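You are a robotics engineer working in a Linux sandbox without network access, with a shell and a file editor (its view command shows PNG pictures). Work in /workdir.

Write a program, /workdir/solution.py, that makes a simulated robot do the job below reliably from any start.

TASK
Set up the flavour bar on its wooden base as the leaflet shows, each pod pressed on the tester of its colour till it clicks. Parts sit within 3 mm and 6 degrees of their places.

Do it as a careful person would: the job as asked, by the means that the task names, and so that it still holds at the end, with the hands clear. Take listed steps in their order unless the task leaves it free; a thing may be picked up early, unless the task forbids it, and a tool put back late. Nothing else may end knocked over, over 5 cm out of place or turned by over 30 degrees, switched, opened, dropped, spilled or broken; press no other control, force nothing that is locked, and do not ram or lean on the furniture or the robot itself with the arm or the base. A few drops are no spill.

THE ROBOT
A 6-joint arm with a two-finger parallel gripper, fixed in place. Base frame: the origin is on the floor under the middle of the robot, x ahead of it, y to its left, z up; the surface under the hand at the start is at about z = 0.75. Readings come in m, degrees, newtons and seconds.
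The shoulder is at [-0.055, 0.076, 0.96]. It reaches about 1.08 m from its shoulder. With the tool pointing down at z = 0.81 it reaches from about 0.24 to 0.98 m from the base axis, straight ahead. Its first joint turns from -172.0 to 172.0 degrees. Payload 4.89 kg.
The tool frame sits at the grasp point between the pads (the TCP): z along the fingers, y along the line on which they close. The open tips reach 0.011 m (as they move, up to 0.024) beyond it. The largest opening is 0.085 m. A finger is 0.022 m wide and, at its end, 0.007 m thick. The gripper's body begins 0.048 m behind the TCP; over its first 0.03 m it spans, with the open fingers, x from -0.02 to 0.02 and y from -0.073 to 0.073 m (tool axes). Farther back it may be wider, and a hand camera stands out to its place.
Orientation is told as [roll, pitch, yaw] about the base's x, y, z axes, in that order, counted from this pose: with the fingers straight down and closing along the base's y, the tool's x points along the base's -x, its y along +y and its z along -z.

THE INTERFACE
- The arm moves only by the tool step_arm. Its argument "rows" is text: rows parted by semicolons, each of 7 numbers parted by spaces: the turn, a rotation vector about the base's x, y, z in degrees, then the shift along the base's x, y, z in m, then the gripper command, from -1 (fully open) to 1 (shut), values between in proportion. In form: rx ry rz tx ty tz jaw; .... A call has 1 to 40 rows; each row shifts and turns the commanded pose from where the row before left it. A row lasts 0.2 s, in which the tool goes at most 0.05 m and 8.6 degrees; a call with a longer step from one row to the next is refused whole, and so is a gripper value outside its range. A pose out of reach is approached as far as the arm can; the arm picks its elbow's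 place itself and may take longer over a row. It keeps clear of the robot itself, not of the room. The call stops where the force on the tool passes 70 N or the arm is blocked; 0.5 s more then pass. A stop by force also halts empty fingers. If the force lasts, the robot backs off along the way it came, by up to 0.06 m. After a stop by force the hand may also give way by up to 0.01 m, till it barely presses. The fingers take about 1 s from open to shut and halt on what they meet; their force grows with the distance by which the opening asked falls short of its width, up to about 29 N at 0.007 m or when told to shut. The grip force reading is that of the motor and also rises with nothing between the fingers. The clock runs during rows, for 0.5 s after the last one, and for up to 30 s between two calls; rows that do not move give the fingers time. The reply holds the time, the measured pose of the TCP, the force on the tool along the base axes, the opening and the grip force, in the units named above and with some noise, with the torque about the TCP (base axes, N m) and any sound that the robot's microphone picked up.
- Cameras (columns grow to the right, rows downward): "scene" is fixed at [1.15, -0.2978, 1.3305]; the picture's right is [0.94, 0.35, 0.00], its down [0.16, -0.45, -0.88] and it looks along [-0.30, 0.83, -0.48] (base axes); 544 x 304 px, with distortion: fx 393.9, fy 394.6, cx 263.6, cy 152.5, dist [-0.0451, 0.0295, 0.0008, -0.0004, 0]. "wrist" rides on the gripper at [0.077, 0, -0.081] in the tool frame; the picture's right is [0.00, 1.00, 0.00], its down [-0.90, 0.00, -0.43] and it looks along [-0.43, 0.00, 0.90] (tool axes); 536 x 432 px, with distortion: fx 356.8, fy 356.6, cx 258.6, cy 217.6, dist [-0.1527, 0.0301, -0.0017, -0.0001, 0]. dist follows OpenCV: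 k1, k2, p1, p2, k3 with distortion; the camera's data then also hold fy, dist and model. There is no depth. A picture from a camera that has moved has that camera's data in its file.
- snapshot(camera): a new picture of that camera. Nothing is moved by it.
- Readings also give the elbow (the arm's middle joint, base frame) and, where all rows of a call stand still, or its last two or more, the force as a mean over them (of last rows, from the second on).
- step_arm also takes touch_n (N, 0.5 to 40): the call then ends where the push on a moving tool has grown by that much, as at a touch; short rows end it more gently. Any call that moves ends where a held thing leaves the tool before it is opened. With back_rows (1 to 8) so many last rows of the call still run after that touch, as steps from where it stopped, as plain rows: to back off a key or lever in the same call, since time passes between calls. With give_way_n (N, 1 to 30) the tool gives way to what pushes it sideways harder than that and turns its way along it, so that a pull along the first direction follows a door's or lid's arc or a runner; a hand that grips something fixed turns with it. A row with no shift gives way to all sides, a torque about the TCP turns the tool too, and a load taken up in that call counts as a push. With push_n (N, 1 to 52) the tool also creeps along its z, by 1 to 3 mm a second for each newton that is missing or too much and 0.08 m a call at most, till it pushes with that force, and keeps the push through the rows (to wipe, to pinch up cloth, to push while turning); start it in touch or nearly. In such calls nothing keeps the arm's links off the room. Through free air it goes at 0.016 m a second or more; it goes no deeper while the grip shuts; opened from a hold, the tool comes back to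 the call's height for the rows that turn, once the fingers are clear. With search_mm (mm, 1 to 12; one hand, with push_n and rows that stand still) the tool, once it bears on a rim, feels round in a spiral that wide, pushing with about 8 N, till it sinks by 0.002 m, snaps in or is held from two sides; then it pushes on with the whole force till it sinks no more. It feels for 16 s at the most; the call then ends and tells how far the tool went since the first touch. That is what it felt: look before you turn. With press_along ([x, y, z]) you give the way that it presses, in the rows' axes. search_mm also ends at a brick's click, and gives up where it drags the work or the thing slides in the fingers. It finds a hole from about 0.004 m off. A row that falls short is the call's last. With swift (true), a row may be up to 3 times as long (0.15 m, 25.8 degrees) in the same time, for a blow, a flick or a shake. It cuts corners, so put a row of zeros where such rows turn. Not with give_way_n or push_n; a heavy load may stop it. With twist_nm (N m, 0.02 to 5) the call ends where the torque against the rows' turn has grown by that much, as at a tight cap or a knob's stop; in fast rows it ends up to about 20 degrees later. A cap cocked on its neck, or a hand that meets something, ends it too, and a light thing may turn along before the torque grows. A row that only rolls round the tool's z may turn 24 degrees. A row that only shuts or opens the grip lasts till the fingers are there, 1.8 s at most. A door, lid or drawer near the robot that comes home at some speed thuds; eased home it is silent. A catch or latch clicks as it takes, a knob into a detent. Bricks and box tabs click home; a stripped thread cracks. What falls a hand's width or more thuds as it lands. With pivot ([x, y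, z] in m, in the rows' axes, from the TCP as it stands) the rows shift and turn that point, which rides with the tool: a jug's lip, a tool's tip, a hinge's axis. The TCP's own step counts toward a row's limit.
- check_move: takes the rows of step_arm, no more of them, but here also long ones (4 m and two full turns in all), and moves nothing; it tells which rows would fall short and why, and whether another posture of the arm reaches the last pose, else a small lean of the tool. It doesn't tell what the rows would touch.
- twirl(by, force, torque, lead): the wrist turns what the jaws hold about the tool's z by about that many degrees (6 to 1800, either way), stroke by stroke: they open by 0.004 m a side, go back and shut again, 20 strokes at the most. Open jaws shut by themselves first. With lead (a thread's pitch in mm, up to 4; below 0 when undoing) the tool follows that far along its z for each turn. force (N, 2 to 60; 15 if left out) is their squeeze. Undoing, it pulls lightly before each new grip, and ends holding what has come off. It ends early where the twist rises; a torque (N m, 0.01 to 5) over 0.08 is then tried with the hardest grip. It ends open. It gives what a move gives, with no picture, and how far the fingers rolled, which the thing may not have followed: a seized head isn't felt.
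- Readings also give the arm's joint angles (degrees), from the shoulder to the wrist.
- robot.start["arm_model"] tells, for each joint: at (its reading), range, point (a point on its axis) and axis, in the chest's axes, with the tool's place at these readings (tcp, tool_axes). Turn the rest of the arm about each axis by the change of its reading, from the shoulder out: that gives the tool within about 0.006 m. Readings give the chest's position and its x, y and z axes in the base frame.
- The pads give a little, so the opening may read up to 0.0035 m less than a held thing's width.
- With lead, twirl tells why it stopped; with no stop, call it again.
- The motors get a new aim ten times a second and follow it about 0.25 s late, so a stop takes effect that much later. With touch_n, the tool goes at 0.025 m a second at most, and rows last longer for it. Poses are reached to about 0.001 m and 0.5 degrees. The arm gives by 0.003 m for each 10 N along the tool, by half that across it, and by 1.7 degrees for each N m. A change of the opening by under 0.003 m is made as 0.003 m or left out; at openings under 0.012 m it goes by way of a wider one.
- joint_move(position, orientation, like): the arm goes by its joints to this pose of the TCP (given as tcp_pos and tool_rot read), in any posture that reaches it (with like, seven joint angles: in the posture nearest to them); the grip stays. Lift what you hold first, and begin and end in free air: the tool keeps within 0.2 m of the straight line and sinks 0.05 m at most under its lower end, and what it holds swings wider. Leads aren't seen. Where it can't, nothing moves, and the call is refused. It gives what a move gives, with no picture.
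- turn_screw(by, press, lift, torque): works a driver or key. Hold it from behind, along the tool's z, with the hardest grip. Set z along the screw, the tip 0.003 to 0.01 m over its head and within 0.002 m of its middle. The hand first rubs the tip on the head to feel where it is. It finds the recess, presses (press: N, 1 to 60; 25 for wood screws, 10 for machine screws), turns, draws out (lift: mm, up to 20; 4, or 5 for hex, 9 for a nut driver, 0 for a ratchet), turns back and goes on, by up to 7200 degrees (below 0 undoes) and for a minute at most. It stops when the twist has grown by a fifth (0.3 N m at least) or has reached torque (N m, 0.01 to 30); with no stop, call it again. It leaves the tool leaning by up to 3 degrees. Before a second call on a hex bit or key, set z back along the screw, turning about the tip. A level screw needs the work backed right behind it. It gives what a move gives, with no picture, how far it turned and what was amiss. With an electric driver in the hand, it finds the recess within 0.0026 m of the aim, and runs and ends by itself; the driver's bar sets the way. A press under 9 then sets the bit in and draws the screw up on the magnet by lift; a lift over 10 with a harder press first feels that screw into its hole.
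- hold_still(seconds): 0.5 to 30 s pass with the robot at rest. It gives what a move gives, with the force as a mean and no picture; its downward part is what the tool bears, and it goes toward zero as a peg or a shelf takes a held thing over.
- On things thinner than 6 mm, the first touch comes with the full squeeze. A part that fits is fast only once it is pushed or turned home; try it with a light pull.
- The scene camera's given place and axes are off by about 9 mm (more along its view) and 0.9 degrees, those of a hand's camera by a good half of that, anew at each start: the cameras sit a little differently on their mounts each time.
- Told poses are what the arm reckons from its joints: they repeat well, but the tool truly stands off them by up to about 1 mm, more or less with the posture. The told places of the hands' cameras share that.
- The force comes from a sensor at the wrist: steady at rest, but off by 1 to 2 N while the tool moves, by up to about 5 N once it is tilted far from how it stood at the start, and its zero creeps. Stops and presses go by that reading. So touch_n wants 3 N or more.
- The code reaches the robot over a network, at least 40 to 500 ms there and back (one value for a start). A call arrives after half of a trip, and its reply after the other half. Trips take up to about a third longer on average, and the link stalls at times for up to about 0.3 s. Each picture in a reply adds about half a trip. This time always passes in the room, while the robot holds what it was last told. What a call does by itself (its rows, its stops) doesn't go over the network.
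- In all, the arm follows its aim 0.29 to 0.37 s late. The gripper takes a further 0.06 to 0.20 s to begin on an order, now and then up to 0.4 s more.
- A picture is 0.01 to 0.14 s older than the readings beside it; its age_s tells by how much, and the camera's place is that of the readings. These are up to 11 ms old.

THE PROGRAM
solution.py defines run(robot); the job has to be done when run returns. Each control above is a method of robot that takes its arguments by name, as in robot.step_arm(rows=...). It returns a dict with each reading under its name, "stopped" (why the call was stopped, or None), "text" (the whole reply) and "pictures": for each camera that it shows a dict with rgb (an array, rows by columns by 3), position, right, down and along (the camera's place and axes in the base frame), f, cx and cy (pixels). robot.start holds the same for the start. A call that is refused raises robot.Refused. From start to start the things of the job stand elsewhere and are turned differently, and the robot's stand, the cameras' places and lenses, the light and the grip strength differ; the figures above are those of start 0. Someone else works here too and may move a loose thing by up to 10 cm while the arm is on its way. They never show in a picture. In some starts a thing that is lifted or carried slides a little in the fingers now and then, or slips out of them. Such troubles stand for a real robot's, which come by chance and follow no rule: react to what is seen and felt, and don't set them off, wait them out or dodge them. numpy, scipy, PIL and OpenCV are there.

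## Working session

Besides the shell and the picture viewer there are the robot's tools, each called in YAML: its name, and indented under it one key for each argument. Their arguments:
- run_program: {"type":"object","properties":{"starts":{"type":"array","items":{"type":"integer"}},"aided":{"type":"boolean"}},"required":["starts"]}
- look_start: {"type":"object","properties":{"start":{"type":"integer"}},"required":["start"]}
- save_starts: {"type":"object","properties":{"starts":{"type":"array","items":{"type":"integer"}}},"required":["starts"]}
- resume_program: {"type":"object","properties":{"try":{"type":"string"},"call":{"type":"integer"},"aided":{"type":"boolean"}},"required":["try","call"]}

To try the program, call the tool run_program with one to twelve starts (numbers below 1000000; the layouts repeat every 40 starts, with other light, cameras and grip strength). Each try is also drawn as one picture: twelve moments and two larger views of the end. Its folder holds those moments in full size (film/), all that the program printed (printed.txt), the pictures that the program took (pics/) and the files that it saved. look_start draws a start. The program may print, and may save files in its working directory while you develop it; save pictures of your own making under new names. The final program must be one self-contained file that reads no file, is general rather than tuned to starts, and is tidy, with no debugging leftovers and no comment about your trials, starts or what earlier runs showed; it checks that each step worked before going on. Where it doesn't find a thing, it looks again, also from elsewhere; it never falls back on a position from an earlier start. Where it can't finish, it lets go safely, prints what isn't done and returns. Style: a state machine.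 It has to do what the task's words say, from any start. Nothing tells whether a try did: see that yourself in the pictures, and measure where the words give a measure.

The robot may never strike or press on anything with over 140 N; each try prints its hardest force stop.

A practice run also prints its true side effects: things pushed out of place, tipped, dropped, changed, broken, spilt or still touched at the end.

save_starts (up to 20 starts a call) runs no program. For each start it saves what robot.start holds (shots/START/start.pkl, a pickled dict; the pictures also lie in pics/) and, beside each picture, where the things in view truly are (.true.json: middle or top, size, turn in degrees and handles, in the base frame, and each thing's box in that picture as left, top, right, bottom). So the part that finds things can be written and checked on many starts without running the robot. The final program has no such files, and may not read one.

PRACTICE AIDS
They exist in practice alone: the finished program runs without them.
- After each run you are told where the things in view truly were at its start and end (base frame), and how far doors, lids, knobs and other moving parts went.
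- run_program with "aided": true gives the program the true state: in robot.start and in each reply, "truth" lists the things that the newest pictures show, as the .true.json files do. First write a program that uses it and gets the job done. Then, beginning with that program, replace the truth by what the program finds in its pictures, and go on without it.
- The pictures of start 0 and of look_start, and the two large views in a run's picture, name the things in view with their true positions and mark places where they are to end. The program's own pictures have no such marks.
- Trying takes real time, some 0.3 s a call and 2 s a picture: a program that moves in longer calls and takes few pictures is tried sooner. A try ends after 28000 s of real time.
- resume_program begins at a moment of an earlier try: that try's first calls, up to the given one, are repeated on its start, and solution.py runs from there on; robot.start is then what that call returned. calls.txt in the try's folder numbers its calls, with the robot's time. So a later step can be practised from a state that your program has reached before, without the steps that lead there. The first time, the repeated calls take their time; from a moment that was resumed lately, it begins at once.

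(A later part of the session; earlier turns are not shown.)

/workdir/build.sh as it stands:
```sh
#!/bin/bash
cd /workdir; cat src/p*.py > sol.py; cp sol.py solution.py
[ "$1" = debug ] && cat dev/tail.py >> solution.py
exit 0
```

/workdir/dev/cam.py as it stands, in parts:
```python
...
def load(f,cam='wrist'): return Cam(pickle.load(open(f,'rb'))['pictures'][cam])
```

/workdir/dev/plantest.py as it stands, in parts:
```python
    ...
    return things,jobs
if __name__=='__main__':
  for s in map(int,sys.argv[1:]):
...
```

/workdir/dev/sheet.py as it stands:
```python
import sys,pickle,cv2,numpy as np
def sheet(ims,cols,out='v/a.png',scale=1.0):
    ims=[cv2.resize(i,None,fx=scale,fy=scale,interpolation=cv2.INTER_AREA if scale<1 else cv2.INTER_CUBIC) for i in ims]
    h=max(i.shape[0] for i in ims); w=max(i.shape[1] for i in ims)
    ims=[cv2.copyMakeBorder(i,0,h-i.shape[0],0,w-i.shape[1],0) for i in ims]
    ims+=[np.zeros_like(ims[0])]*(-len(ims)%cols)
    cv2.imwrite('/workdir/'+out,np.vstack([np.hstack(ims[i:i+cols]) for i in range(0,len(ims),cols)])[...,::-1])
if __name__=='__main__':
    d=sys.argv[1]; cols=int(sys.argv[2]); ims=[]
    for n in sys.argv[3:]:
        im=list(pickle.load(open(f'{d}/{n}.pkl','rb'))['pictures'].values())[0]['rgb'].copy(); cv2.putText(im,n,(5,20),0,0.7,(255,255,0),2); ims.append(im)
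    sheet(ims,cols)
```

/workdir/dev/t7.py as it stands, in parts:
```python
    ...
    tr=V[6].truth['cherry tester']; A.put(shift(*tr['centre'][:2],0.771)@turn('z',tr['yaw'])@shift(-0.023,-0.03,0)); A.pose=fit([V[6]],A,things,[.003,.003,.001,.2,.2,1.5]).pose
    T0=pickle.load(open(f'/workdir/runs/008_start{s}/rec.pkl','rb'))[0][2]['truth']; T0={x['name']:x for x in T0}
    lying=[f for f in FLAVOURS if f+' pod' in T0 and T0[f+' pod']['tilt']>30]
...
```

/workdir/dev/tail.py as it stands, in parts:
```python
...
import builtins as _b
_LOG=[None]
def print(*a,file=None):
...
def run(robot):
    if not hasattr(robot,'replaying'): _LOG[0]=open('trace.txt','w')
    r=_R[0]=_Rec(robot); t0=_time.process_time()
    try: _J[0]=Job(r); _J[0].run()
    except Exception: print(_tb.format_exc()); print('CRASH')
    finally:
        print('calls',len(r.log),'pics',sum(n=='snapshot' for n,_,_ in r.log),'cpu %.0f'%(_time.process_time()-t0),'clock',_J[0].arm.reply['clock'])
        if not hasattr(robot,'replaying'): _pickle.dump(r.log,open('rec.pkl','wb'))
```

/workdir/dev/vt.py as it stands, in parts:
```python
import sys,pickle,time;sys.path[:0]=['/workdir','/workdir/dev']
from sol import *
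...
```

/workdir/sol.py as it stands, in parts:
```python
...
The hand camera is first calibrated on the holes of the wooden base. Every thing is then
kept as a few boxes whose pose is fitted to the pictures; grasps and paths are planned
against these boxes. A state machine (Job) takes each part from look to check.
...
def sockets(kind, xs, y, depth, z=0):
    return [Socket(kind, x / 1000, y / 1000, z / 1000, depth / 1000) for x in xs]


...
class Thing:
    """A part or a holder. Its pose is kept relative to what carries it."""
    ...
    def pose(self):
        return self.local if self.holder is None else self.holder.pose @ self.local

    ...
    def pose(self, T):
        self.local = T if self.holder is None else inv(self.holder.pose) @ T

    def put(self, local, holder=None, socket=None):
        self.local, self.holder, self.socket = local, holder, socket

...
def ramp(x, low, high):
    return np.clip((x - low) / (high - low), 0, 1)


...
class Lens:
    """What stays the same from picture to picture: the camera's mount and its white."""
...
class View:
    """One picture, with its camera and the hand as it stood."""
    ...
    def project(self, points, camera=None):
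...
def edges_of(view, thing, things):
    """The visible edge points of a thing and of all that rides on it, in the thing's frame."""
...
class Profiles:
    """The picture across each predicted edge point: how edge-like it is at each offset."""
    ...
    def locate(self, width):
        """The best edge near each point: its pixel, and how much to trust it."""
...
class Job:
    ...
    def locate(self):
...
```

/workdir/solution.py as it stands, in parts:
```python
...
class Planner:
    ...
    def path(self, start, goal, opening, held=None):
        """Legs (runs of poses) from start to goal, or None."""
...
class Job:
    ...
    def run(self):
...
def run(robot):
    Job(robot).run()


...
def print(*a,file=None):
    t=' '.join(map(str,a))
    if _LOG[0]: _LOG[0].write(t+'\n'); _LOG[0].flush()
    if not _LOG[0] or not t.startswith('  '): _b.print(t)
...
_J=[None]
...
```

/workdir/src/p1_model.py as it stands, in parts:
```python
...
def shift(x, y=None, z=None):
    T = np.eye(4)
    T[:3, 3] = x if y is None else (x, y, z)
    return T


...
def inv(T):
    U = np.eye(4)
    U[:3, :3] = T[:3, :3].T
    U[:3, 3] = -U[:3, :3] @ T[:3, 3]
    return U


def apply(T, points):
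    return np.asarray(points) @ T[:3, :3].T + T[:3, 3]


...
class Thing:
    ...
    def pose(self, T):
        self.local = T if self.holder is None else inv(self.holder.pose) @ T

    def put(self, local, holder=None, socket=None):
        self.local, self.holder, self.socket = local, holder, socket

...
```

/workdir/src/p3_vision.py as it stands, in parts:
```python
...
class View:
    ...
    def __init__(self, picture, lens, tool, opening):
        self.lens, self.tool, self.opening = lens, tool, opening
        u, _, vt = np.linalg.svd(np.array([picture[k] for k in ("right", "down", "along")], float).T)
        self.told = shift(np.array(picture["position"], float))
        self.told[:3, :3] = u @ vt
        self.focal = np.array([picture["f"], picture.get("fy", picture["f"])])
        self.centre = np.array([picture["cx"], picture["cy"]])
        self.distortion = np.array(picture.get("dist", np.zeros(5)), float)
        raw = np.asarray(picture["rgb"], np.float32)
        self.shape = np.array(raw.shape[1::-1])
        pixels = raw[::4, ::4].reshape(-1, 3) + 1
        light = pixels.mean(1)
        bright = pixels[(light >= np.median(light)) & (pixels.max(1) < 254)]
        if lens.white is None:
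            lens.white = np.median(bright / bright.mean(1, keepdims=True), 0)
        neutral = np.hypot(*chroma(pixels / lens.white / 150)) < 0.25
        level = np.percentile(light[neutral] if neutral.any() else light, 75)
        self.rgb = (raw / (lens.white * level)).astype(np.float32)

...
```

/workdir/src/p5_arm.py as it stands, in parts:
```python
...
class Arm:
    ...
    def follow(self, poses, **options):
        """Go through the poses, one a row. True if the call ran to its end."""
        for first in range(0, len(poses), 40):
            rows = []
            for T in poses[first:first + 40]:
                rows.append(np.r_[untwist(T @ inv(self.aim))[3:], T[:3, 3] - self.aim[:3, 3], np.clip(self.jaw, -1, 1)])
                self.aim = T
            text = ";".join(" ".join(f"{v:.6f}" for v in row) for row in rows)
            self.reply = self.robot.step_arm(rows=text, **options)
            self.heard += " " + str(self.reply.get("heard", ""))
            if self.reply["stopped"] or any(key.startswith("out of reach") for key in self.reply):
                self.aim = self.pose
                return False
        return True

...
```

run_program:
  starts: [12]

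```text
start 12: the program ran to its end; ended at 333 s after 203 calls; force stops 0; side effects: none; picture: runs/009_start12/film.png
truly, at the start (base frame, m): flavour bar base middle [0.598, 0.423, 0.764], turned -153.0 degrees; tobacco plate middle [0.751, 0.199, 0.78], turned -45.0 degrees; tobacco tester middle [0.429, 0.635, 0.796], turned -45.0 degrees; menthol plate middle [0.686, 0.264, 0.78], turned -45.0 degrees; menthol tester middle [0.494, 0.57, 0.796], turned -45.0 degrees; vanilla plate middle [0.783, 0.167, 0.78], turned -45.0 degrees; vanilla tester middle [0.396, 0.668, 0.796], turned -45.0 degrees; cherry plate middle [0.718, 0.232, 0.78], turned -45.0 degrees; cherry tester middle [0.461, 0.602, 0.796], turned -45.0 degrees; grooved post middle [0.739, 0.284, 0.834], turned -45.0 degrees; grooved post middle [0.803, 0.22, 0.834], turned -45.0 degrees; header board middle [0.812, 0.293, 0.788], turned -45.0 degrees; tobacco pod middle [0.455, 0.466, 0.759], turned -153.0 degrees; menthol pod middle [0.5, 0.508, 0.759], turned -165.0 degrees; vanilla pod middle [0.381, 0.588, 0.781], turned -45.0 degrees; cherry pod middle [0.33, 0.672, 0.758], turned -164.0 degrees
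truly, at the end (base frame, m): flavour bar base middle [0.598, 0.423, 0.764], turned -153.0 degrees; tobacco plate middle [0.65, 0.494, 0.787], turned -153.0 degrees; tobacco tester middle [0.666, 0.46, 0.799], turned -153.0 degrees; menthol plate middle [0.603, 0.471, 0.786], turned -153.0 degrees; menthol tester middle [0.62, 0.437, 0.798], turned -153.0 degrees; vanilla plate middle [0.557, 0.447, 0.786], turned -153.0 degrees; vanilla tester middle [0.574, 0.413, 0.798], turned -152.0 degrees; cherry plate middle [0.51, 0.424, 0.785], turned -153.0 degrees; cherry tester middle [0.528, 0.39, 0.797], turned -153.0 degrees; grooved post middle [0.741, 0.285, 0.834], turned -45.0 degrees; grooved post middle [0.804, 0.221, 0.834], turned -45.0 degrees; header board middle [0.814, 0.295, 0.788], turned -45.0 degrees; tobacco pod middle [0.455, 0.466, 0.759], turned -153.0 degrees; menthol pod middle [0.5, 0.508, 0.759], turned -165.0 degrees; vanilla pod middle [0.574, 0.413, 0.846], turned -153.0 degrees; cherry pod middle [0.33, 0.672, 0.758], turned -164.0 degrees
 ]
vanilla pod: the base is no longer where it was
  [185] RECOVER vanilla pod
  [186] CARRY vanilla pod
       fit base           0.00 n44 [ 0.1  0.  -0.   0.   0.  -0. ]
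       discover base True [598.2 423.6 776.4]
       fit base           0.77 n279 [-0. -0. -0. -0.  0.  0.]
       fit vanilla pod    0.72 n33 [-0.1  0.  -0.   0.  -0.1 -0. ]
       fit vanilla pod    0.69 n33 [ 0.3  0.  -0.5  0.  -0.6 -0. ]
  [188] AIM vanilla pod
       fit base           0.65 n469 [ 0.4 -0.6 -0.7  0.1  0.3 -0.3]
       fit vanilla tester 0.45 n71 [ 0.1  0.1 -0.  -0.2  0.3  0.1]
       fit vanilla pod    0.78 n33 [ 0.1  0.1 -0.  -0.   0.1 -0. ]
       fit vanilla pod    0.79 n33 [ 0.3  0.  -0.3 -0.   0.2 -0. ]
  [190] INSERT vanilla pod
       feel 4.0 True left 6.8 short 0.8 of 8.0 F [-0.6, -0.6, 0.9]
  [192] RELEASE vanilla pod
  [194] CHECK vanilla pod
       fit base           0.67 n504 [-0.2  0.1  0.1  0.   0.   0. ]
       fit vanilla pod    0.87 n37 [-0.   0.3  0.4 -0.1 -0.1  0.1]
  [195] JUDGE vanilla pod
  [195] PRESS vanilla pod
       grip 0.0
       feel 4.0 True left 6.8  F [-0.2, -0.6, 1.1]
       push 15.0 moved [ 0.2  0.2 -0.4] F [-1.4, -1.3, 14.8]
     !![199] heard=snap stopped=None
       push 28.0 moved [ 0.6  0.5 -1.2] F [-3.7, -2.2, 27.5]
  [201] CHECK vanilla pod
       fit base           0.84 n249 [ 0.2  0.  -0.3 -0.1  0.   0.1]
       fit vanilla pod    0.87 n13 [ 0.2 -0.2 -0.8  0.1  0.1 -0. ]
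  [202] JUDGE vanilla pod
  [202] LOCATE tobacco pod
  [202] SEARCH tobacco pod
Traceback (most recent call last):
  File "solution.py", line 1701, in run
    try: _J[0]=Job(r); _J[0].run()
                       ~~~~~~~~~^^
  File "solution.py", line 1212, in run
    state = state()
  File "solution.py", line 1674, in g
    out=f(s,*a,**k)
  File "solution.py", line 1366, in search
    if scene.seek(view, part, point):
       ~~~~~~~~~~^^^^^^^^^^^^^^^^^^^
  File "solution.py", line 1038, in seek
    return self.discover(view, part, centre, 0.18)
           ~~~~~~~~~~~~~^^^^^^^^^^^^^^^^^^^^^^^^^^
  File "solution.py", line 1674, in g
    out=f(s,*a,**k)
  File "solution.py", line 1016, in discover
    for rest in self.rests(thing):
                ~~~~~~~~~~^^^^^^^
  File "solution.py", line 1044, in rests
    sides = [turn("x", 90)] + [turn("y", 90)] * (thing.size[1] > 0.01)
                              ~~~~~~~~~~~~~~~~^~~~~~~~~~~~~~~~~~~~~~~~
TypeError: can't multiply sequence by non-int of type 'numpy.bool'

CRASH
calls 204 pics 58 cpu 16 clock 332.7
```

```bash
cd /workdir && sed -i 's/\[turn("y", 90)\] \* (thing.size\[1\] > 0.01)/([turn("y", 90)] if thing.size[1] > 0.01 else [])/' src/p4_scene.py && cat runs/009_start12/trace.txt | head -75; grep -n -v "^  " runs/009_start12/trace.txt | head; grep "short\|plan" runs/009_start12/trace.txt
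```

```text
cat: runs/009_start12/trace.txt: No such file or directory
grep: runs/009_start12/trace.txt: No such file or directory
grep: runs/009_start12/trace.txt: No such file or directory
```

```bash
cd /workdir && ls runs/009_start12; cat runs/009_start12/printed.txt | head -70; grep -n -v "^  " runs/009_start12/printed.txt | head -8; grep "short\|plan" runs/009_start12/printed.txt
```

```text
calls.txt
film
film.png
pics
printed.txt
solution.py
  [1] SURVEY 
       discover base True [595.2 426.2 775.5]
       discover tester rack True [420.8 601.1 770.6]
       discover plate rack True [767.  254.7 771.6]
  [3] CALIBRATE 
       fit base           0.96 n222 [-0.1  0.5  0.4 -0.   0.4 -0. ]
       fit base           0.96 n230 [-4.6  2.7 -0.1 -0.1 -0.2  0. ]
       fit base           0.95 n212 [ 2.9 -3.6 -0.4  0.1  0.1 -0.1]
       fit base           0.97 n217 [3.5 1.  0.8 0.1 0.1 0.1]
       fit base           0.89 n225 [ 0.6  5.3 -0.4 -0.4 -0.2 -0.1]
       mount [-5.1  1.   0.5  0.1  0.4 -0.4] base [597.5 423.7 775.7]
  [13] TAKE_STOCK 
       fit tester rack    0.83 n384 [ 3.6 -0.9 -0.  -0.   0.   0.4]
       stock [('tobacco tester', -23), ('menthol tester', 69), ('vanilla tester', -69), ('cherry tester', 23), ('vanilla pod', -23)]
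       fit plate rack     0.70 n435 [ 3.8  1.  -0.5  0.   0.1  0.5]
       stock [('tobacco plate', 23), ('menthol plate', -69), ('vanilla plate', 69), ('cherry plate', -23), ('post', -45), ('post', 45), ('header', 0)]
  [17] LOCATE tobacco plate
       fit plate rack     0.68 n436 [-0.2  0.1  0.2 -0.   0.1  0. ]
       fit tobacco plate  0.84 n39 [ 0.3  0.1  0.   0.   0.2 -0.3]
  [19] CHOOSE_GRASP tobacco plate
       plan cost 0.5 w4 open16 tilt 10/9 lean 0.0 at [-8.5  0.  26.2] goal base 
  [19] APPROACH tobacco plate
       fit plate rack     0.71 n234 [-0.7 -0.2 -0.3 -0.  -0.  -0. ]
       fit tobacco plate  0.83 n39 [ 0.2  0.1 -0.  -0.5  0.2 -0.8]
  [22] GRASP tobacco plate
       feel 5.0 False left 0.6  F [0.1, -0.5, 0.3]
       grip 4.0
  [26] CARRY tobacco plate
       fit base           0.97 n134 [-0.   0.4 -0.1  0.   0.  -0. ]
       fit tobacco plate  0.50 n29 [ 0.  0.  0. -0.  0.  0.]
       fit tobacco plate  0.45 n29 [-0.1  0.  -0.3 -0.   0.4  0. ]
  [28] AIM tobacco plate
       fit base           0.96 n100 [-0.8  0.2 -0.2  0.   0.   0. ]
       fit tobacco plate  0.43 n29 [ 0.  0.  0. -0.  0.  0.]
       fit tobacco plate  0.00 n2 [ 0.  0. -0. -0. -0. -0.]
  [30] INSERT tobacco plate
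       feel 4.0 True left 6.9 short 0.8 of 12.0 F [0.3, 0.4, 0.5]
  [32] RELEASE tobacco plate
  [34] CHECK tobacco plate
       fit base           0.91 n144 [ 0.3 -0.1 -0.1  0.   0.  -0. ]
       fit tobacco plate  0.56 n41 [-0.2  0.2  1.4 -0.5 -0.2  0.5]
  [35] JUDGE tobacco plate
  [35] LOCATE menthol plate
       fit plate rack     0.85 n291 [ 0.6  1.  -0.1 -0.1  0.   0.1]
       fit menthol plate  0.88 n40 [ 0.1  0.1  0.1 -0.2  0.1  0.2]
  [37] CHOOSE_GRASP menthol plate
       plan cost 0.5 w4 open16 tilt 10/9 lean 0.0 at [-8.5  0.  26.2] goal base 
  [37] APPROACH menthol plate
       fit plate rack     0.81 n158 [-0.6  0.4  0.  -0.  -0.  -0. ]
       fit menthol plate  0.63 n39 [ 0.  -0.  -0.  -0.3  0.   0.2]
  [40] GRASP menthol plate
       feel 5.0 False left 1.0  F [0.2, -0.4, 0.5]
       grip 4.0
  [44] CARRY menthol plate
       fit base           0.96 n143 [ 0.1 -0.2  0.1  0.   0.  -0. ]
       fit menthol plate  0.86 n30 [ 0.2  0.2  0.  -0.1  0.1  0.1]
       fit menthol plate  0.86 n30 [ 0.5  0.2 -0.7 -0.1  0.2  0. ]
  [46] AIM menthol plate
       fit base           0.98 n88 [ 0.  -0.   0.2  0.  -0.   0. ]
       fit menthol plate  0.97 n30 [ 0.1  0.   0.  -0.1  0.  -0. ]
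       fit menthol plate  0.97 n30 [-0.1  0.   0.4 -0.1  0.3 -0. ]
  [48] INSERT menthol plate
       feel 4.0 True left 6.0 short -0.1 of 12.0 F [0.4, 0.5, 0.6]
  [50] RELEASE menthol plate
  [52] CHECK menthol plate
       fit base           0.91 n168 [0. 0. 0. 0. 0. 0.]
       fit menthol plate  0.91 n39 [-0.   0.1  0.4  0.1  0.   0. ]
  [53] JUDGE menthol plate
  [53] LOCATE vanilla plate
       fit plate rack     0.83 n268 [ 0.3  0.4 -0.1 -0.   0.  -0.3]
249:vanilla pod: the base is no longer where it was
281:Traceback (most recent call last):
303:TypeError: can't multiply sequence by non-int of type 'numpy.bool'
304:
305:CRASH
306:calls 204 pics 58 cpu 16 clock 332.7
       plan cost 0.5 w4 open16 tilt 10/9 lean 0.0 at [-8.5  0.  26.2] goal base 
       feel 4.0 True left 6.9 short 0.8 of 12.0 F [0.3, 0.4, 0.5]
       plan cost 0.5 w4 open16 tilt 10/9 lean 0.0 at [-8.5  0.  26.2] goal base 
       feel 4.0 True left 6.0 short -0.1 of 12.0 F [0.4, 0.5, 0.6]
       plan cost 0.6 w4 open16 tilt 10/11 lean 0.0 at [ 8.5  0.  26.2] goal base 
       feel 4.0 True left 5.8 short -0.2 of 12.0 F [-0.5, -0.3, 1.0]
       plan cost 0.9 w4 open16 tilt 10/11 lean 0.0 at [ 8.5  0.  26.2] goal base 
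       feel 4.0 True left 18.3 short 12.3 of 12.0 F [-0.4, -0.5, 0.7]
       feel 4.0 True left 6.4 short 0.4 of 12.0 F [-0.3, -0.5, 1.0]
       plan cost 0.4 w24 open30 tilt 0/1 lean 0.0 at [ 0.   0.  37.3] goal base 
       feel 4.0 True left 21.4 short 15.4 of 16.5 F [-0.1, -0.6, 0.9]
       feel 4.0 True left 4.5 short -1.6 of 16.5 F [0.6, -0.2, 1.1]
       plan cost 0.5 w24 open30 tilt 1/1 lean 0.0 at [ 0.   0.  37.3] goal base 
       feel 4.0 True left 4.9 short -1.1 of 16.5 F [0.3, -1.4, -0.3]
       plan cost 0.1 w24 open36 tilt 1/1 lean 0.0 at [ 0.   0.  37.3] goal base 
       feel 4.0 True left 21.0 short 15.0 of 16.5 F [-0.1, -0.4, 0.3]
       feel 4.0 True left 4.3 short -1.8 of 16.5 F [0.0, 0.1, -0.1]
       plan cost 0.1 w24 open36 tilt 1/2 lean 0.0 at [ 0.   0.  37.3] goal base 
       feel 4.0 True left 7.1 short 1.1 of 16.5 F [0.7, -1.1, -0.7]
       plan cost 1.4 w24 open36 tilt 1/13 lean 0.0 at [ 0.   0.  17.1] goal vanilla tester 
       feel 4.0 True left 6.8 short 0.8 of 8.0 F [-0.6, -0.6, 0.9]
```

```bash
cd /workdir && sed -i "s/hasattr(robot,'replaying')/_REPLAY[0]/g; s/^_LOG=\[None\]/_LOG=[None]; _REPLAY=[False]/" dev/tail.py && sed -n 96,250p runs/009_start12/printed.txt | grep -v "JUDGE\|CHOOSE\|RELEASE\|grip\|fit base\|fit .*rack" | cut -c3-110
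```

```text
     fit cherry plate   0.90 n39 [ 0.1  0.1  0.1 -0.4  0.1 -0.1]
     plan cost 0.9 w4 open16 tilt 10/11 lean 0.0 at [ 8.5  0.  26.2] goal base 
[73] APPROACH cherry plate
     fit cherry plate   0.81 n39 [ 0.   0.2 -0.  -0.4 -0.  -0.5]
[76] GRASP cherry plate
     feel 5.0 False left 1.0  F [0.1, 0.6, 0.3]
[80] CARRY cherry plate
     fit cherry plate   0.94 n24 [ 0.1  0.3 -0.  -0.1  0.   0.1]
     fit cherry plate   0.93 n25 [ 2.1  0.2 -1.3 -0.   0.7  0. ]
[82] AIM cherry plate
     fit cherry plate   0.85 n23 [-0.   0.1 -0.  -0.1 -0.   0. ]
     fit cherry plate   0.86 n22 [-0.5  0.2 -0.9 -0.1 -0.7  0. ]
[84] INSERT cherry plate
     feel 4.0 True left 18.3 short 12.3 of 12.0 F [-0.4, -0.5, 0.7]
     feel 4.0 True left 6.4 short 0.4 of 12.0 F [-0.3, -0.5, 1.0]
[91] CHECK cherry plate
     fit cherry plate   0.88 n39 [-0.  -0.1  0.5 -0.3 -0.   0.5]
[92] LOCATE tobacco tester
     fit tobacco tester 0.62 n60 [ 0.2  0.1 -0.   0.1 -0.  -0.1]
     plan cost 0.4 w24 open30 tilt 0/1 lean 0.0 at [ 0.   0.  37.3] goal base 
[94] APPROACH tobacco tester
     fit tobacco tester 0.77 n69 [ 0.3  0.1 -0.1  0.1 -0.  -0. ]
[97] GRASP tobacco tester
     feel 5.0 False left 0.7  F [-0.2, -0.1, 0.4]
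[101] CARRY tobacco tester
     fit tobacco tester 0.38 n54 [ 0.1 -0.1  0.1  0.1  0.1 -0. ]
     fit tobacco tester 0.31 n63 [ 0.7  0.1 -1.3 -0.  11.2  0. ]
[103] AIM tobacco tester
     fit tobacco tester 0.68 n54 [ 0.3  0.   0.2 -0.  -0.2 -0. ]
     fit tobacco tester 0.67 n54 [-0.2  0.   0.8 -0.  -0.  -0. ]
[105] INSERT tobacco tester
     feel 4.0 True left 21.4 short 15.4 of 16.5 F [-0.1, -0.6, 0.9]
     feel 4.0 True left 4.5 short -1.6 of 16.5 F [0.6, -0.2, 1.1]
[112] CHECK tobacco tester
     fit tobacco tester 0.55 n67 [ 0.   0.1 -0.4 -0.2  0.1  0.2]
[113] LOCATE menthol tester
     fit menthol tester 0.76 n66 [-0.2  0.1 -0.   0.   0.2  0.1]
     plan cost 0.5 w24 open30 tilt 1/1 lean 0.0 at [ 0.   0.  37.3] goal base 
[115] APPROACH menthol tester
     fit menthol tester 0.86 n69 [ 0.6  0.1 -0.1 -0.1 -0.1  0. ]
[118] GRASP menthol tester
     feel 5.0 False left 0.3  F [-0.2, 0.1, 0.1]
[122] CARRY menthol tester
     fit menthol tester 0.87 n54 [-0.1  0.   0.   0.1 -0.3  0. ]
     fit menthol tester 0.90 n54 [-1.1  0.   1.2  0.   0.  -0. ]
[124] AIM menthol tester
     fit menthol tester 0.86 n54 [ 0.2 -0.1  0.2  0.1  0.   0. ]
     fit menthol tester 0.90 n54 [-1.5 -0.1  2.2  0.1  0.7 -0. ]
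[126] INSERT menthol tester
     feel 4.0 True left 4.9 short -1.1 of 16.5 F [0.3, -1.4, -0.3]
[130] CHECK menthol tester
     fit menthol tester 0.86 n65 [ 0.   0.6 -3.7 -1.3  0.1 -0.5]
[131] LOCATE vanilla tester
     fit vanilla tester 0.69 n60 [ 0.3  0.1 -0.   0.   0.3  0. ]
     plan cost 0.1 w24 open36 tilt 1/1 lean 0.0 at [ 0.   0.  37.3] goal base 
[133] APPROACH vanilla tester
     fit vanilla tester 0.91 n69 [ 0.   0.2 -0.1 -0.2  0.3 -0.2]
[136] GRASP vanilla tester
     feel 5.0 False left 1.0  F [0.3, 0.0, 0.7]
[140] CARRY vanilla tester
     fit vanilla tester 0.85 n55 [ 0.8 -0.2  0.6  0.2 -0.3 -0. ]
     fit vanilla tester 0.87 n55 [ 0.  -0.2  1.6  0.2 -0.1 -0. ]
[142] AIM vanilla tester
     fit vanilla tester 0.89 n54 [-0.1 -0.   0.1  0.  -0.2  0. ]
     fit vanilla tester 0.89 n55 [-0.9 -0.   0.9  0.1  0.1 -0. ]
[144] INSERT vanilla tester
     feel 4.0 True left 21.0 short 15.0 of 16.5 F [-0.1, -0.4, 0.3]
     feel 4.0 True left 4.3 short -1.8 of 16.5 F [0.0, 0.1, -0.1]
[151] CHECK vanilla tester
     fit vanilla tester 0.94 n67 [ 0.2  0.8 -2.3 -1.  -0.2  0.1]
[152] LOCATE cherry tester
     fit cherry tester  0.82 n69 [-0.4  0.  -0.   0.1  0.3 -0. ]
     plan cost 0.1 w24 open36 tilt 1/2 lean 0.0 at [ 0.   0.  37.3] goal base 
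[154] APPROACH cherry tester
     fit cherry tester  0.75 n69 [-0.3  0.  -0.1 -0.3  0.4 -0. ]
[157] GRASP cherry tester
     feel 5.0 False left 0.8  F [0.0, -0.4, 0.0]
[161] CARRY cherry tester
     fit cherry tester  0.89 n55 [ 0.4 -0.3  0.4  0.3 -0.5 -0. ]
     fit cherry tester  0.88 n55 [-0.2 -0.3  1.1  0.3 -0.6 -0. ]
[163] AIM cherry tester
     fit cherry tester  0.85 n54 [ 0.   0.1  0.1 -0.1 -0.2  0. ]
     fit cherry tester  0.83 n54 [-0.5  0.1  0.7 -0.1 -0.1 -0. ]
[165] INSERT cherry tester
     feel 4.0 True left 7.1 short 1.1 of 16.5 F [0.7, -1.1, -0.7]
[169] CHECK cherry tester
     fit cherry tester  0.83 n44 [-0.3 -0.3  1.5  0.2 -0.   0. ]
[170] LOCATE vanilla pod
     fit vanilla pod    0.82 n44 [ 0.   0.1 -0.  -0.1  0.1 -0.1]
     plan cost 1.4 w24 open36 tilt 1/13 lean 0.0 at [ 0.   0.  17.1] goal vanilla tester 
[172] APPROACH vanilla pod
     fit vanilla pod    0.97 n37 [ 0.   0.2  0.1  0.  -0.1 -0. ]
[175] GRASP vanilla pod
     feel 5.0 False left 0.9  F [0.0, -0.4, 0.1]
[179] CARRY vanilla pod
     fit vanilla pod    0.66 n33 [ 0.8  0.   0.3  0.   0.2 -0. ]
     fit vanilla pod    0.76 n33 [ 1.8 -0.   0.3 -0.  -1.4 -0. ]
[181] AIM vanilla pod
     fit vanilla tester 0.00 n0 [ 0.  -0.3  7.2  0.  -0.   0. ]
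     fit vanilla pod    0.74 n33 [ 0.1 -0.   0.1  0.  -0.  -0. ]
     fit vanilla pod    0.73 n33 [-0.2 -0.   0.4  0.   0.1 -0. ]
nilla pod: the base is no longer where it was
[185] RECOVER vanilla pod
```

```bash
cd /workdir && python3 - <<'EOF'
s=open('src/p1_model.py').read()
s=s.replace('''def apply(T, points):''','''def rigid(T):
    """The pose without the rounding errors that pile up in its axes."""
    U = T.copy()
    u, _, vt = np.linalg.svd(T[:3, :3])
    U[:3, :3] = u @ vt
    return U


def apply(T, points):''')
s=s.replace("self.local = T if self.holder is None else inv(self.holder.pose) @ T","self.local = rigid(T if self.holder is None else inv(self.holder.pose) @ T)")
s=s.replace("        self.local, self.holder, self.socket = local, holder, socket","        self.local, self.holder, self.socket = None if local is None else rigid(local), holder, socket")
open('src/p1_model.py','w').write(s)
s=open('src/p3_vision.py').read()
s=s.replace('''        u, _, vt = np.linalg.svd(np.array([picture[k] for k in ("right", "down", "along")], float).T)
        self.told = shift(np.array(picture["position"], float))
        self.told[:3, :3] = u @ vt
''','''        axes = np.array([picture[k] for k in ("right", "down", "along", "position")], float)
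        self.told = rigid(np.vstack([axes.T, (0, 0, 0, 1)]))
''')
open('src/p3_vision.py','w').write(s)
s=open('src/p5_arm.py').read()
s=s.replace("                self.aim = T\n","                self.aim = rigid(T)\n")
open('src/p5_arm.py','w').write(s)
EOF
cat > dev/replay.py <<'EOF'
"""replay.py RUNDIR [stop_call]: run the present solution.py on a run's recorded replies"""
import sys,pickle;sys.path[:0]=['/workdir','/workdir/dev']
class Stop(BaseException): pass
class Replay:
    class Refused(Exception): pass
    def __init__(s,d,stop=None): s.log=pickle.load(open(d+'/rec.pkl','rb')); s.start=s.log[0][2]; s.i=0; s.stop=stop
    def __getattr__(s,n):
        def f(**kw):
            s.i+=1
            if s.i>=len(s.log) or (s.stop and s.i>s.stop): raise Stop()
            name,k,out=s.log[s.i]
            if name!=n: print('DIVERGED at',s.i,name,n); raise Stop()
            if 'refused' in out: raise s.Refused(out['refused'])
            return out
        return f
def replay(d,stop=None,quiet=False,mod='solution'):
    import importlib,io,contextlib
    if mod=='own':
        import importlib.util
        sp=importlib.util.spec_from_file_location('own',d+'/solution.py'); S=importlib.util.module_from_spec(sp); sp.loader.exec_module(S)
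    else: S=importlib.import_module(mod)
    S._REPLAY[0]=True
    with contextlib.redirect_stdout(io.StringIO() if quiet else sys.stdout):
        try: S.run(Replay(d,stop))
        except Stop: pass
    return S,S._J[0]
if __name__=='__main__': replay(sys.argv[1],int(sys.argv[2]) if len(sys.argv)>2 else None)
EOF
./build.sh debug; python3 -c "import solution"
```

```text
(no output)
```

run_program:
  starts: [12]

```text
start 12: the program ran to its end; ended at 664 s after 372 calls; force stops 0; side effects: none; picture: runs/010_start12/film.png
truly, at the start (base frame, m): flavour bar base middle [0.598, 0.423, 0.764], turned -153.0 degrees; tobacco plate middle [0.751, 0.199, 0.78], turned -45.0 degrees; tobacco tester middle [0.429, 0.635, 0.796], turned -45.0 degrees; menthol plate middle [0.686, 0.264, 0.78], turned -45.0 degrees; menthol tester middle [0.494, 0.57, 0.796], turned -45.0 degrees; vanilla plate middle [0.783, 0.167, 0.78], turned -45.0 degrees; vanilla tester middle [0.396, 0.668, 0.796], turned -45.0 degrees; cherry plate middle [0.718, 0.232, 0.78], turned -45.0 degrees; cherry tester middle [0.461, 0.602, 0.796], turned -45.0 degrees; grooved post middle [0.739, 0.284, 0.834], turned -45.0 degrees; grooved post middle [0.803, 0.22, 0.834], turned -45.0 degrees; header board middle [0.812, 0.293, 0.788], turned -45.0 degrees; tobacco pod middle [0.455, 0.466, 0.759], turned -153.0 degrees; menthol pod middle [0.5, 0.508, 0.759], turned -165.0 degrees; vanilla pod middle [0.381, 0.588, 0.781], turned -45.0 degrees; cherry pod middle [0.33, 0.672, 0.758], turned -164.0 degrees
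truly, at the end (base frame, m): flavour bar base middle [0.598, 0.423, 0.764], turned -153.0 degrees; tobacco plate middle [0.649, 0.494, 0.787], turned -153.0 degrees; tobacco tester middle [0.667, 0.46, 0.799], turned -153.0 degrees; menthol plate middle [0.603, 0.47, 0.786], turned -153.0 degrees; menthol tester middle [0.621, 0.436, 0.798], turned -153.0 degrees; vanilla plate middle [0.557, 0.447, 0.786], turned -153.0 degrees; vanilla tester middle [0.574, 0.413, 0.798], turned -153.0 degrees; cherry plate middle [0.51, 0.423, 0.785], turned -153.0 degrees; cherry tester middle [0.528, 0.39, 0.797], turned -154.0 degrees; grooved post middle [0.693, 0.428, 0.835], turned -153.0 degrees; grooved post middle [0.536, 0.349, 0.833], turned -153.0 degrees; header board middle [0.613, 0.388, 0.902], turned -153.0 degrees; tobacco pod middle [0.666, 0.459, 0.848], turned 26.0 degrees; menthol pod middle [0.62, 0.436, 0.847], turned 28.0 degrees; vanilla pod middle [0.574, 0.413, 0.846], turned -153.0 degrees; cherry pod middle [0.527, 0.389, 0.846], turned 27.0 degrees
The flavour bar is set up.
calls 373 pics 103 cpu 77 clock 664.0
```

View /workdir/runs/010_start12/film.png

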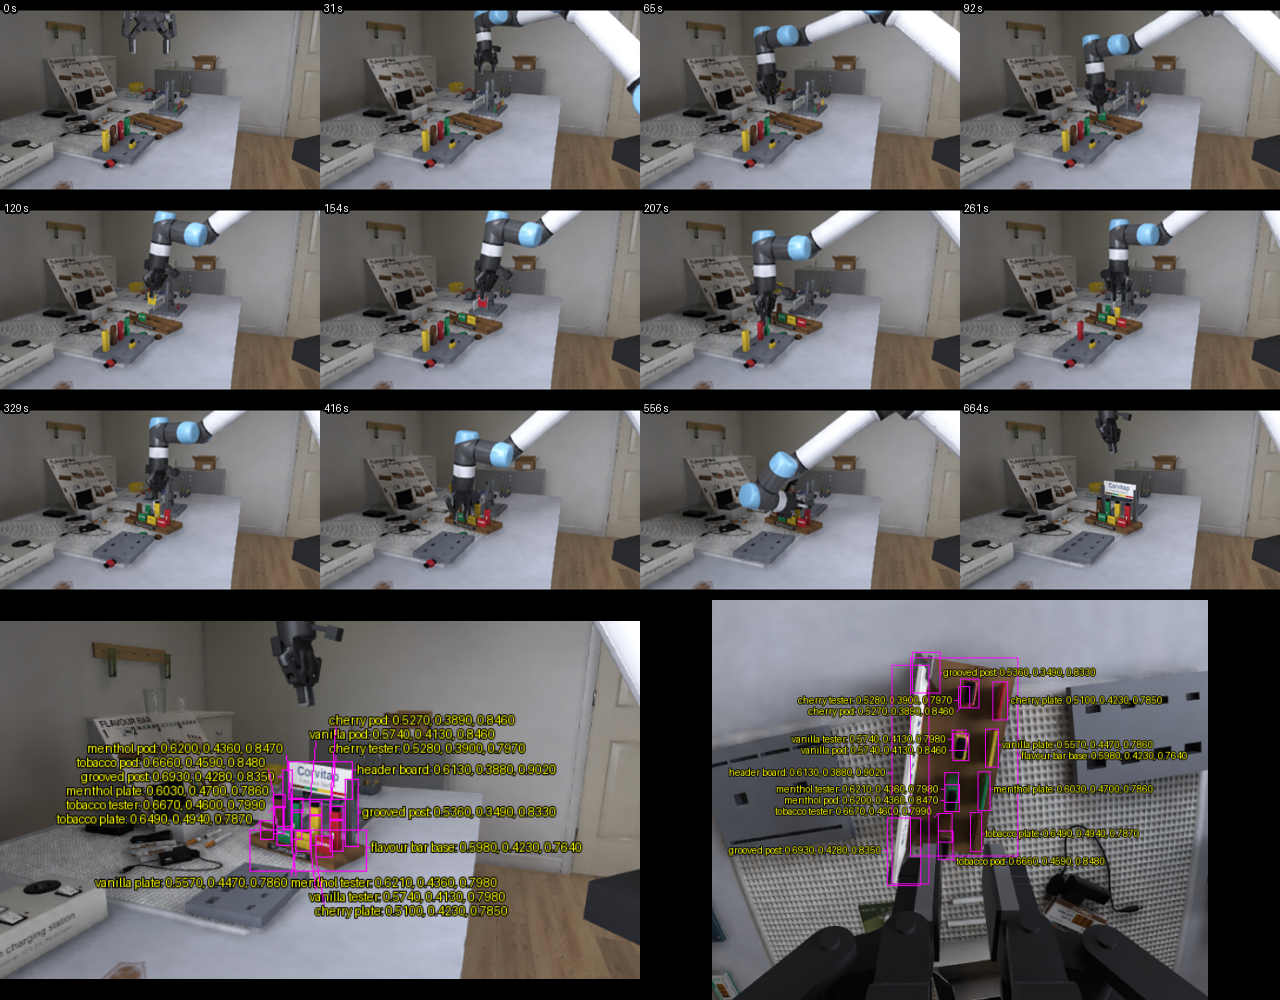

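```bash
cd /workdir && grep "short\|plan\|!!\|push\|^[a-z]" runs/010_start12/trace.txt | cut -c1-120; awk '/fit/{k=$2" "$3; if($3~/^0\./){k=$2;s=$3}else s=$4; if(s<0.55) print st, $0} /^  \[/{st=$1" "$2}' runs/010_start12/trace.txt | cut -c1-100
```

```text
       plan cost 0.5 w4 open16 tilt 10/9 lean 0.0 at [-8.5  0.  26.2] goal base 
       feel 4.0 True left 11.4 short 5.3 of 12.0 F [0.0, -0.1, 1.0]
       feel 8.0 True left 11.3 short 5.2 of 12.0 F [0.3, 0.2, 0.4]
       feel 14.0 True left 10.3 short 4.2 of 12.0 F [0.5, 0.2, -0.2]
       plan cost 0.5 w4 open16 tilt 10/9 lean 0.0 at [-8.5  0.  26.2] goal base 
       feel 4.0 True left 18.2 short 12.2 of 12.0 F [0.5, 0.3, 0.2]
       feel 4.0 True left 6.3 short 0.3 of 12.0 F [0.3, 0.5, 0.8]
       plan cost 0.6 w4 open16 tilt 10/11 lean 0.0 at [ 8.5  0.  26.2] goal base 
       feel 4.0 True left 18.2 short 12.2 of 12.0 F [-0.3, -0.6, 0.6]
       feel 4.0 True left 6.1 short 0.1 of 12.0 F [-0.6, -0.2, 1.2]
       plan cost 0.7 w4 open16 tilt 10/11 lean 0.0 at [ 8.5  0.  26.2] goal base 
       feel 4.0 True left 7.0 short 0.9 of 12.0 F [-0.8, 0.0, 0.8]
       plan cost 0.4 w24 open30 tilt 0/1 lean 0.0 at [ 0.   0.  37.3] goal base 
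       feel 4.0 True left 21.7 short 15.7 of 16.5 F [-0.1, -0.7, 0.6]
       feel 4.0 True left 4.6 short -1.4 of 16.5 F [0.0, -0.3, 0.9]
       plan cost 0.5 w24 open30 tilt 1/1 lean 0.0 at [ 0.   0.  37.3] goal base 
       feel 4.0 True left 21.7 short 15.7 of 16.5 F [-0.4, -0.4, 0.7]
       feel 4.0 True left 4.6 short -1.4 of 16.5 F [0.0, -0.3, 0.3]
       plan cost 0.1 w24 open36 tilt 1/1 lean 0.0 at [ 0.   0.  37.3] goal base 
       feel 4.0 True left 21.0 short 15.0 of 16.5 F [-0.2, -0.3, 0.2]
       feel 4.0 True left 4.3 short -1.7 of 16.5 F [0.1, 0.1, 0.6]
       plan cost 0.1 w24 open36 tilt 1/1 lean 0.0 at [ 0.   0.  37.3] goal base 
       feel 4.0 True left 3.8 short -2.3 of 16.5 F [0.4, -0.8, 0.8]
       plan cost 1.2 w24 open36 tilt 1/1 lean 0.0 at [ 0.   0.  17.1] goal vanilla tester 
       feel 4.0 True left 6.7 short 0.7 of 8.0 F [-0.1, -0.5, 0.9]
       push 15.0 moved [ 0.7 -0.2 -0.4] F [-0.9, -1.0, 14.7]
     !![202] heard=snap stopped=None
       push 28.0 moved [ 0.6  0.  -1.2] F [-3.2, -2.3, 27.5]
       plan cost 5.2 w24 open36 tilt 44/45 lean 0.0 at [ 0.  19.4 14.8] goal tobacco tester flip
       feel 4.0 True left 7.4 short 1.3 of 8.0 F [0.5, -1.2, 0.9]
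       push 15.0 moved [ 0.8 -0.3 -0.4] F [-1.3, -1.0, 15.9]
     !![231] heard=snap stopped=None
       push 28.0 moved [ 0.   0.5 -1.4] F [-2.7, -2.1, 28.5]
       plan cost 8.0 w24 open36 tilt 11/10 lean 0.0 at [ 0.  20.3 -4.7] goal tester rack 
       feel 4.0 True left 9.8 short 1.8 of 0.0 F [0.4, -0.3, 0.7]
       plan cost 5.5 w24 open36 tilt 45/44 lean 0.0 at [ 0.  19.4 14.8] goal menthol tester flip
       feel 4.0 True left 13.6 short 7.6 of 8.0 F [1.4, -1.2, 0.3]
       feel 4.0 True left 7.3 short 1.3 of 8.0 F [0.9, -1.6, 0.7]
       push 15.0 moved [ 0.8 -0.7 -0.6] F [-1.4, -0.6, 14.5]
     !![282] heard=snap stopped=None
       push 28.0 moved [ 0.1  1.  -1.1] F [-3.7, -2.2, 28.7]
       plan cost 5.9 w24 open36 tilt 25/70 lean 0.0 at [ 0.  21.1 11.2] goal cherry tester flip
       feel 4.0 True left 9.8 short 3.8 of 8.0 F [0.9, -1.7, 1.3]
       feel 8.0 True left 9.6 short 3.6 of 8.0 F [0.5, -1.9, 2.0]
     !![307] heard=snap stopped=stopped in row 4: the force on the tool changed by as much as was asked; the commanded p
       feel 14.0 True left 8.2 short 2.2 of 8.0 F [0.3, -1.6, -0.9]
       plan cost 0.0 w18 open30 tilt 0/0 lean 0.0 at [ 0.  0. 72.] goal base 
       feel 4.0 True left 5.5 short -0.5 of 18.0 F [-0.1, -0.7, 0.8]
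       plan cost 0.0 w18 open30 tilt 0/1 lean 0.0 at [ 0.  0. 72.] goal base 
       feel 4.0 True left 4.0 short -2.0 of 18.0 F [1.4, -1.0, 0.4]
       plan cost 0.2 w4 open16 tilt 0/1 lean 0.0 at [ 0.   0.  36.5] goal base 
       feel 4.0 True left 5.1 short -1.0 of 40.0 F [0.5, -0.3, 0.8]
calls 373 pics 103 cpu 77 clock 664.0
[26] CARRY        fit tobacco plate  0.52 n29 [-0.   0.1 -0.  -0.  -0.   0. ]
[26] CARRY        fit tobacco plate  0.53 n29 [-0.2  0.1 -0.6 -0.  -0.2  0. ]
[28] AIM        fit tobacco plate  0.35 n30 [ 0.   0.1  0.  -0.1  0.   0. ]
[28] AIM        fit tobacco plate  0.00 n5 [ 0.  0.  0.  0. -0.  0.]
[39] APPROACH        fit menthol plate  0.51 n39 [ 0.   0.  -0.   0.   0.   0.1]
[106] CARRY        fit tobacco tester 0.43 n54 [ 0.  -0.   0.   0.  -0.1  0. ]
[106] CARRY        fit tobacco tester 0.47 n54 [-1.2  0.   1.6  0.   1.5 -0. ]
[207] INSPECT        fit tobacco pod    0.49 n116 [-0.9  0.3  0.1  1.1  0.2  1.7]
[220] AIM        fit base           0.54 n295 [-0.1 -0.2 -0.  -0.1 -0.  -0.1]
[247] CARRY        fit menthol pod    0.23 n33 [-0.1  0.  -0.1 -0.  -0.   0. ]
[255] INSPECT        fit menthol pod    0.53 n116 [-1.   0.4 -0.6  0.   0.4 -0.2]
[259] APPROACH        fit menthol pod    0.50 n64 [-0.5  0.3  0.  -0.  -0.   0.3]
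[287] INSPECT        fit cherry pod     0.50 n116 [ 1.2  0.2  0.6  0.  -0.6  1.6]
[298] CARRY        fit cherry pod     0.48 n30 [ 0.2 -0.1  0.1  0.1  0.2  0. ]
[311] LOCATE        fit post           0.53 n35 [-0.  0. -0.  0. -0.  0.]
[358] AIM        fit post           0.35 n29 [-0.   0.1 -0.  -1.6 -0.   0. ]
[358] AIM        fit post           0.43 n96 [ 0.2 -0.1 -0.  -0.3  0.   0.1]
[365] REVIEW        fit tobacco plate  0.53 n30 [-0.   0.   0.  -0.  -0.  -0.1]
[365] REVIEW        fit cherry pod     0.45 n42 [-0.4 -0.1 -0.7 -0.1 -0.1  0.2]
[365] REVIEW        fit menthol pod    0.47 n34 [-0.  -0.  -0.3 -0.2  0.1  0. ]
[367] LOCATE        fit cherry pod     0.49 n42 [-0.4 -0.  -0.2 -0.3 -0.1  0.4]
[369] REVIEW        fit tobacco plate  0.47 n29 [-0.   0.1  0.1  0.  -0.  -0.1]
[369] REVIEW        fit cherry pod     0.54 n42 [-0.5  0.1 -0.3 -0.2 -0.1  0.5]
[369] REVIEW        fit menthol pod    0.53 n35 [-0.1 -0.1 -0.4 -0.2  0.   0.1]
```

```bash
cd /workdir && cp sol.py dev/sol_v1.py
cat > dev/ov.py <<'EOF'
"""ov.py RUNDIR call:name[:k] ...  overlays of fits made after that many calls (k-th such fit)"""
from replay import *
import cv2,numpy as np,importlib.util,os
from sheet import sheet
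def load(path):
    sp=importlib.util.spec_from_file_location('own',path); S=importlib.util.module_from_spec(sp); sp.loader.exec_module(S); return S
def harvest(d):
    """all fits of a run (with its own program), as self-contained cases"""
    import copy,io,contextlib
    f=d+'/fits.pkl'
    if os.path.exists(f): return pickle.load(open(f,'rb'))
    S=load(d+'/solution.py'); S._REPLAY[0]=True; out=[]; f0=S.fit; R=Replay(d); init=S.View.__init__
    def vinit(s,*a): init(s,*a); s.call=R.i
    S.View.__init__=vinit
    def fit(views,thing,things,spread,frame=None):
        r=f0(views,thing,things,spread,frame)
        st=[(t.kind,t.flavour,t.local,None if t.holder is None else things.index(t.holder),None if t.socket is None else t.holder.sockets.index(t.socket)) for t in things]
        fr=sys._getframe(1); chain=[]
        while fr: chain.append(fr.f_code.co_name); fr=fr.f_back
        out.append(dict(call=R.i+1,state=[c for c in chain if c in S._STATES][0],quiet=S._QUIET[0],views=[(v.call,v.tool,v.opening) for v in views],mount=views[0].lens.mount.copy(),white=views[0].lens.white,things=st,k=things.index(thing),name=thing.name,spread=spread,frame=frame,pose=r.pose,score=r.score,count=r.count))
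        return r
    S.fit=fit
    with contextlib.redirect_stdout(io.StringIO()):
        try: S.run(R)
        except Stop: pass
    pickle.dump(out,open(f,'wb')); return out
_logs={}
def rebuild(S,d,c):
    if d not in _logs: _logs.clear(); _logs[d]=pickle.load(open(d+'/rec.pkl','rb'))
    log=_logs[d]; lens=S.Lens(); lens.mount=c['mount']; lens.white=c['white']; views=[]
    for call,tool,op in c['views']:
        p=log[call][2]['pictures']['wrist']; v=S.View(p,lens,tool,op); v.raw=p['rgb']; views.append(v)
    things=[S.Thing(k,f) for k,f,*_ in c['things']]
    for t,(k,f,local,h,sk) in zip(things,c['things']): t.put(local,None if h is None else things[h],None if sk is None else things[h].sockets[sk])
    return views,things[c['k']],things
def overlay(S,v,t,things,size=(420,420),label='',gamma=0.7,z=None):
    e=S.edges_of(v,t,things)
    if e is None or not len(e.points): px=v.project(t.pose[None,:3,3]); ok=np.zeros(1)
    else:
        p=S.Profiles(v,e,t.pose,3); _,trust,off=p.locate(1.0); px=p.pixels; ok=S.ramp(trust,0.08,0.3)*S.ramp(abs(off),1.6,0.8)
    z=z or float(np.clip(min(size[0]/(np.ptp(px[:,0])+50),size[1]/(np.ptp(px[:,1])+50)),0.8,4)); c=(px.min(0)+px.max(0))/2
    M=np.array([[z,0,size[0]/2-z*c[0]],[0,z,size[1]/2-z*c[1]]]); im=cv2.warpAffine(v.raw,M,size,flags=cv2.INTER_CUBIC); im=(255*(im/255.)**gamma).astype(np.uint8)
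    for q,o in zip(px@M[:,:2].T+M[:,2],ok): cv2.circle(im,tuple(np.rint(q*16).astype(int)),16,(0,255,255) if o>0.5 else (255,0,255),-1,cv2.LINE_AA,4)
    cv2.putText(im,label,(3,16),0,0.5,(255,255,0),1); return im
if __name__=='__main__':
    import sol as S
    d=sys.argv[1]; C=harvest(d); ims=[]
    for a in sys.argv[2:]:
        call,name,*k=a.split(':'); c=[c for c in C if c['call']==int(call) and name in c['name']][int(k[0]) if k else 0]
        views,t,things=rebuild(S,d,c); t.pose=c['pose']; ims.append(overlay(S,views[-1],t,things,label='%s %s %s %.2f'%(call,c['state'],c['name'],c['score'])))
    sheet(ims,min(4,len(ims)))
EOF
cd dev; export OMP_NUM_THREADS=1; time python3 - <<'EOF'
from ov import *
C=harvest('/workdir/runs/010_start12')
print([(c['call'],c['state'],c['name'],round(c['score'],2)) for c in C if c['score']<0.55 and not c['quiet']])
EOF
```

```text
[(28, 'carry', 'tobacco plate', 0.52), (28, 'carry', 'tobacco plate', 0.53), (30, 'aim', 'tobacco plate', 0.35), (30, 'aim', 'tobacco plate', 0.0), (42, 'approach', 'menthol plate', 0.51), (108, 'carry', 'tobacco tester', 0.43), (108, 'carry', 'tobacco tester', 0.47), (211, 'inspect', 'tobacco pod', 0.49), (222, 'aim', 'base', 0.54), (249, 'carry', 'menthol pod', 0.23), (259, 'inspect', 'menthol pod', 0.53), (262, 'approach', 'menthol pod', 0.5), (291, 'inspect', 'cherry pod', 0.5), (300, 'carry', 'cherry pod', 0.48), (313, 'locate', 'post', 0.53), (360, 'aim', 'post', 0.35), (360, 'aim', 'post', 0.43), (367, 'review', 'tobacco plate', 0.53), (367, 'review', 'menthol pod', 0.48), (367, 'review', 'cherry pod', 0.45), (369, 'locate', 'cherry pod', 0.49), (371, 'review', 'tobacco plate', 0.47), (371, 'review', 'menthol pod', 0.5), (371, 'review', 'cherry pod', 0.54)]
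real	1m17.811s
user	1m17.207s
sys	0m0.511s
```

```bash
cd /workdir/dev; export OMP_NUM_THREADS=1; python3 ov.py ../runs/010_start12 30:plate 42:menthol 108:tester 110:tester 222:base 222:pod 249:pod 262:pod 313:post 360:post:0 360:post:1 360:header
```

```text
(no output)
```

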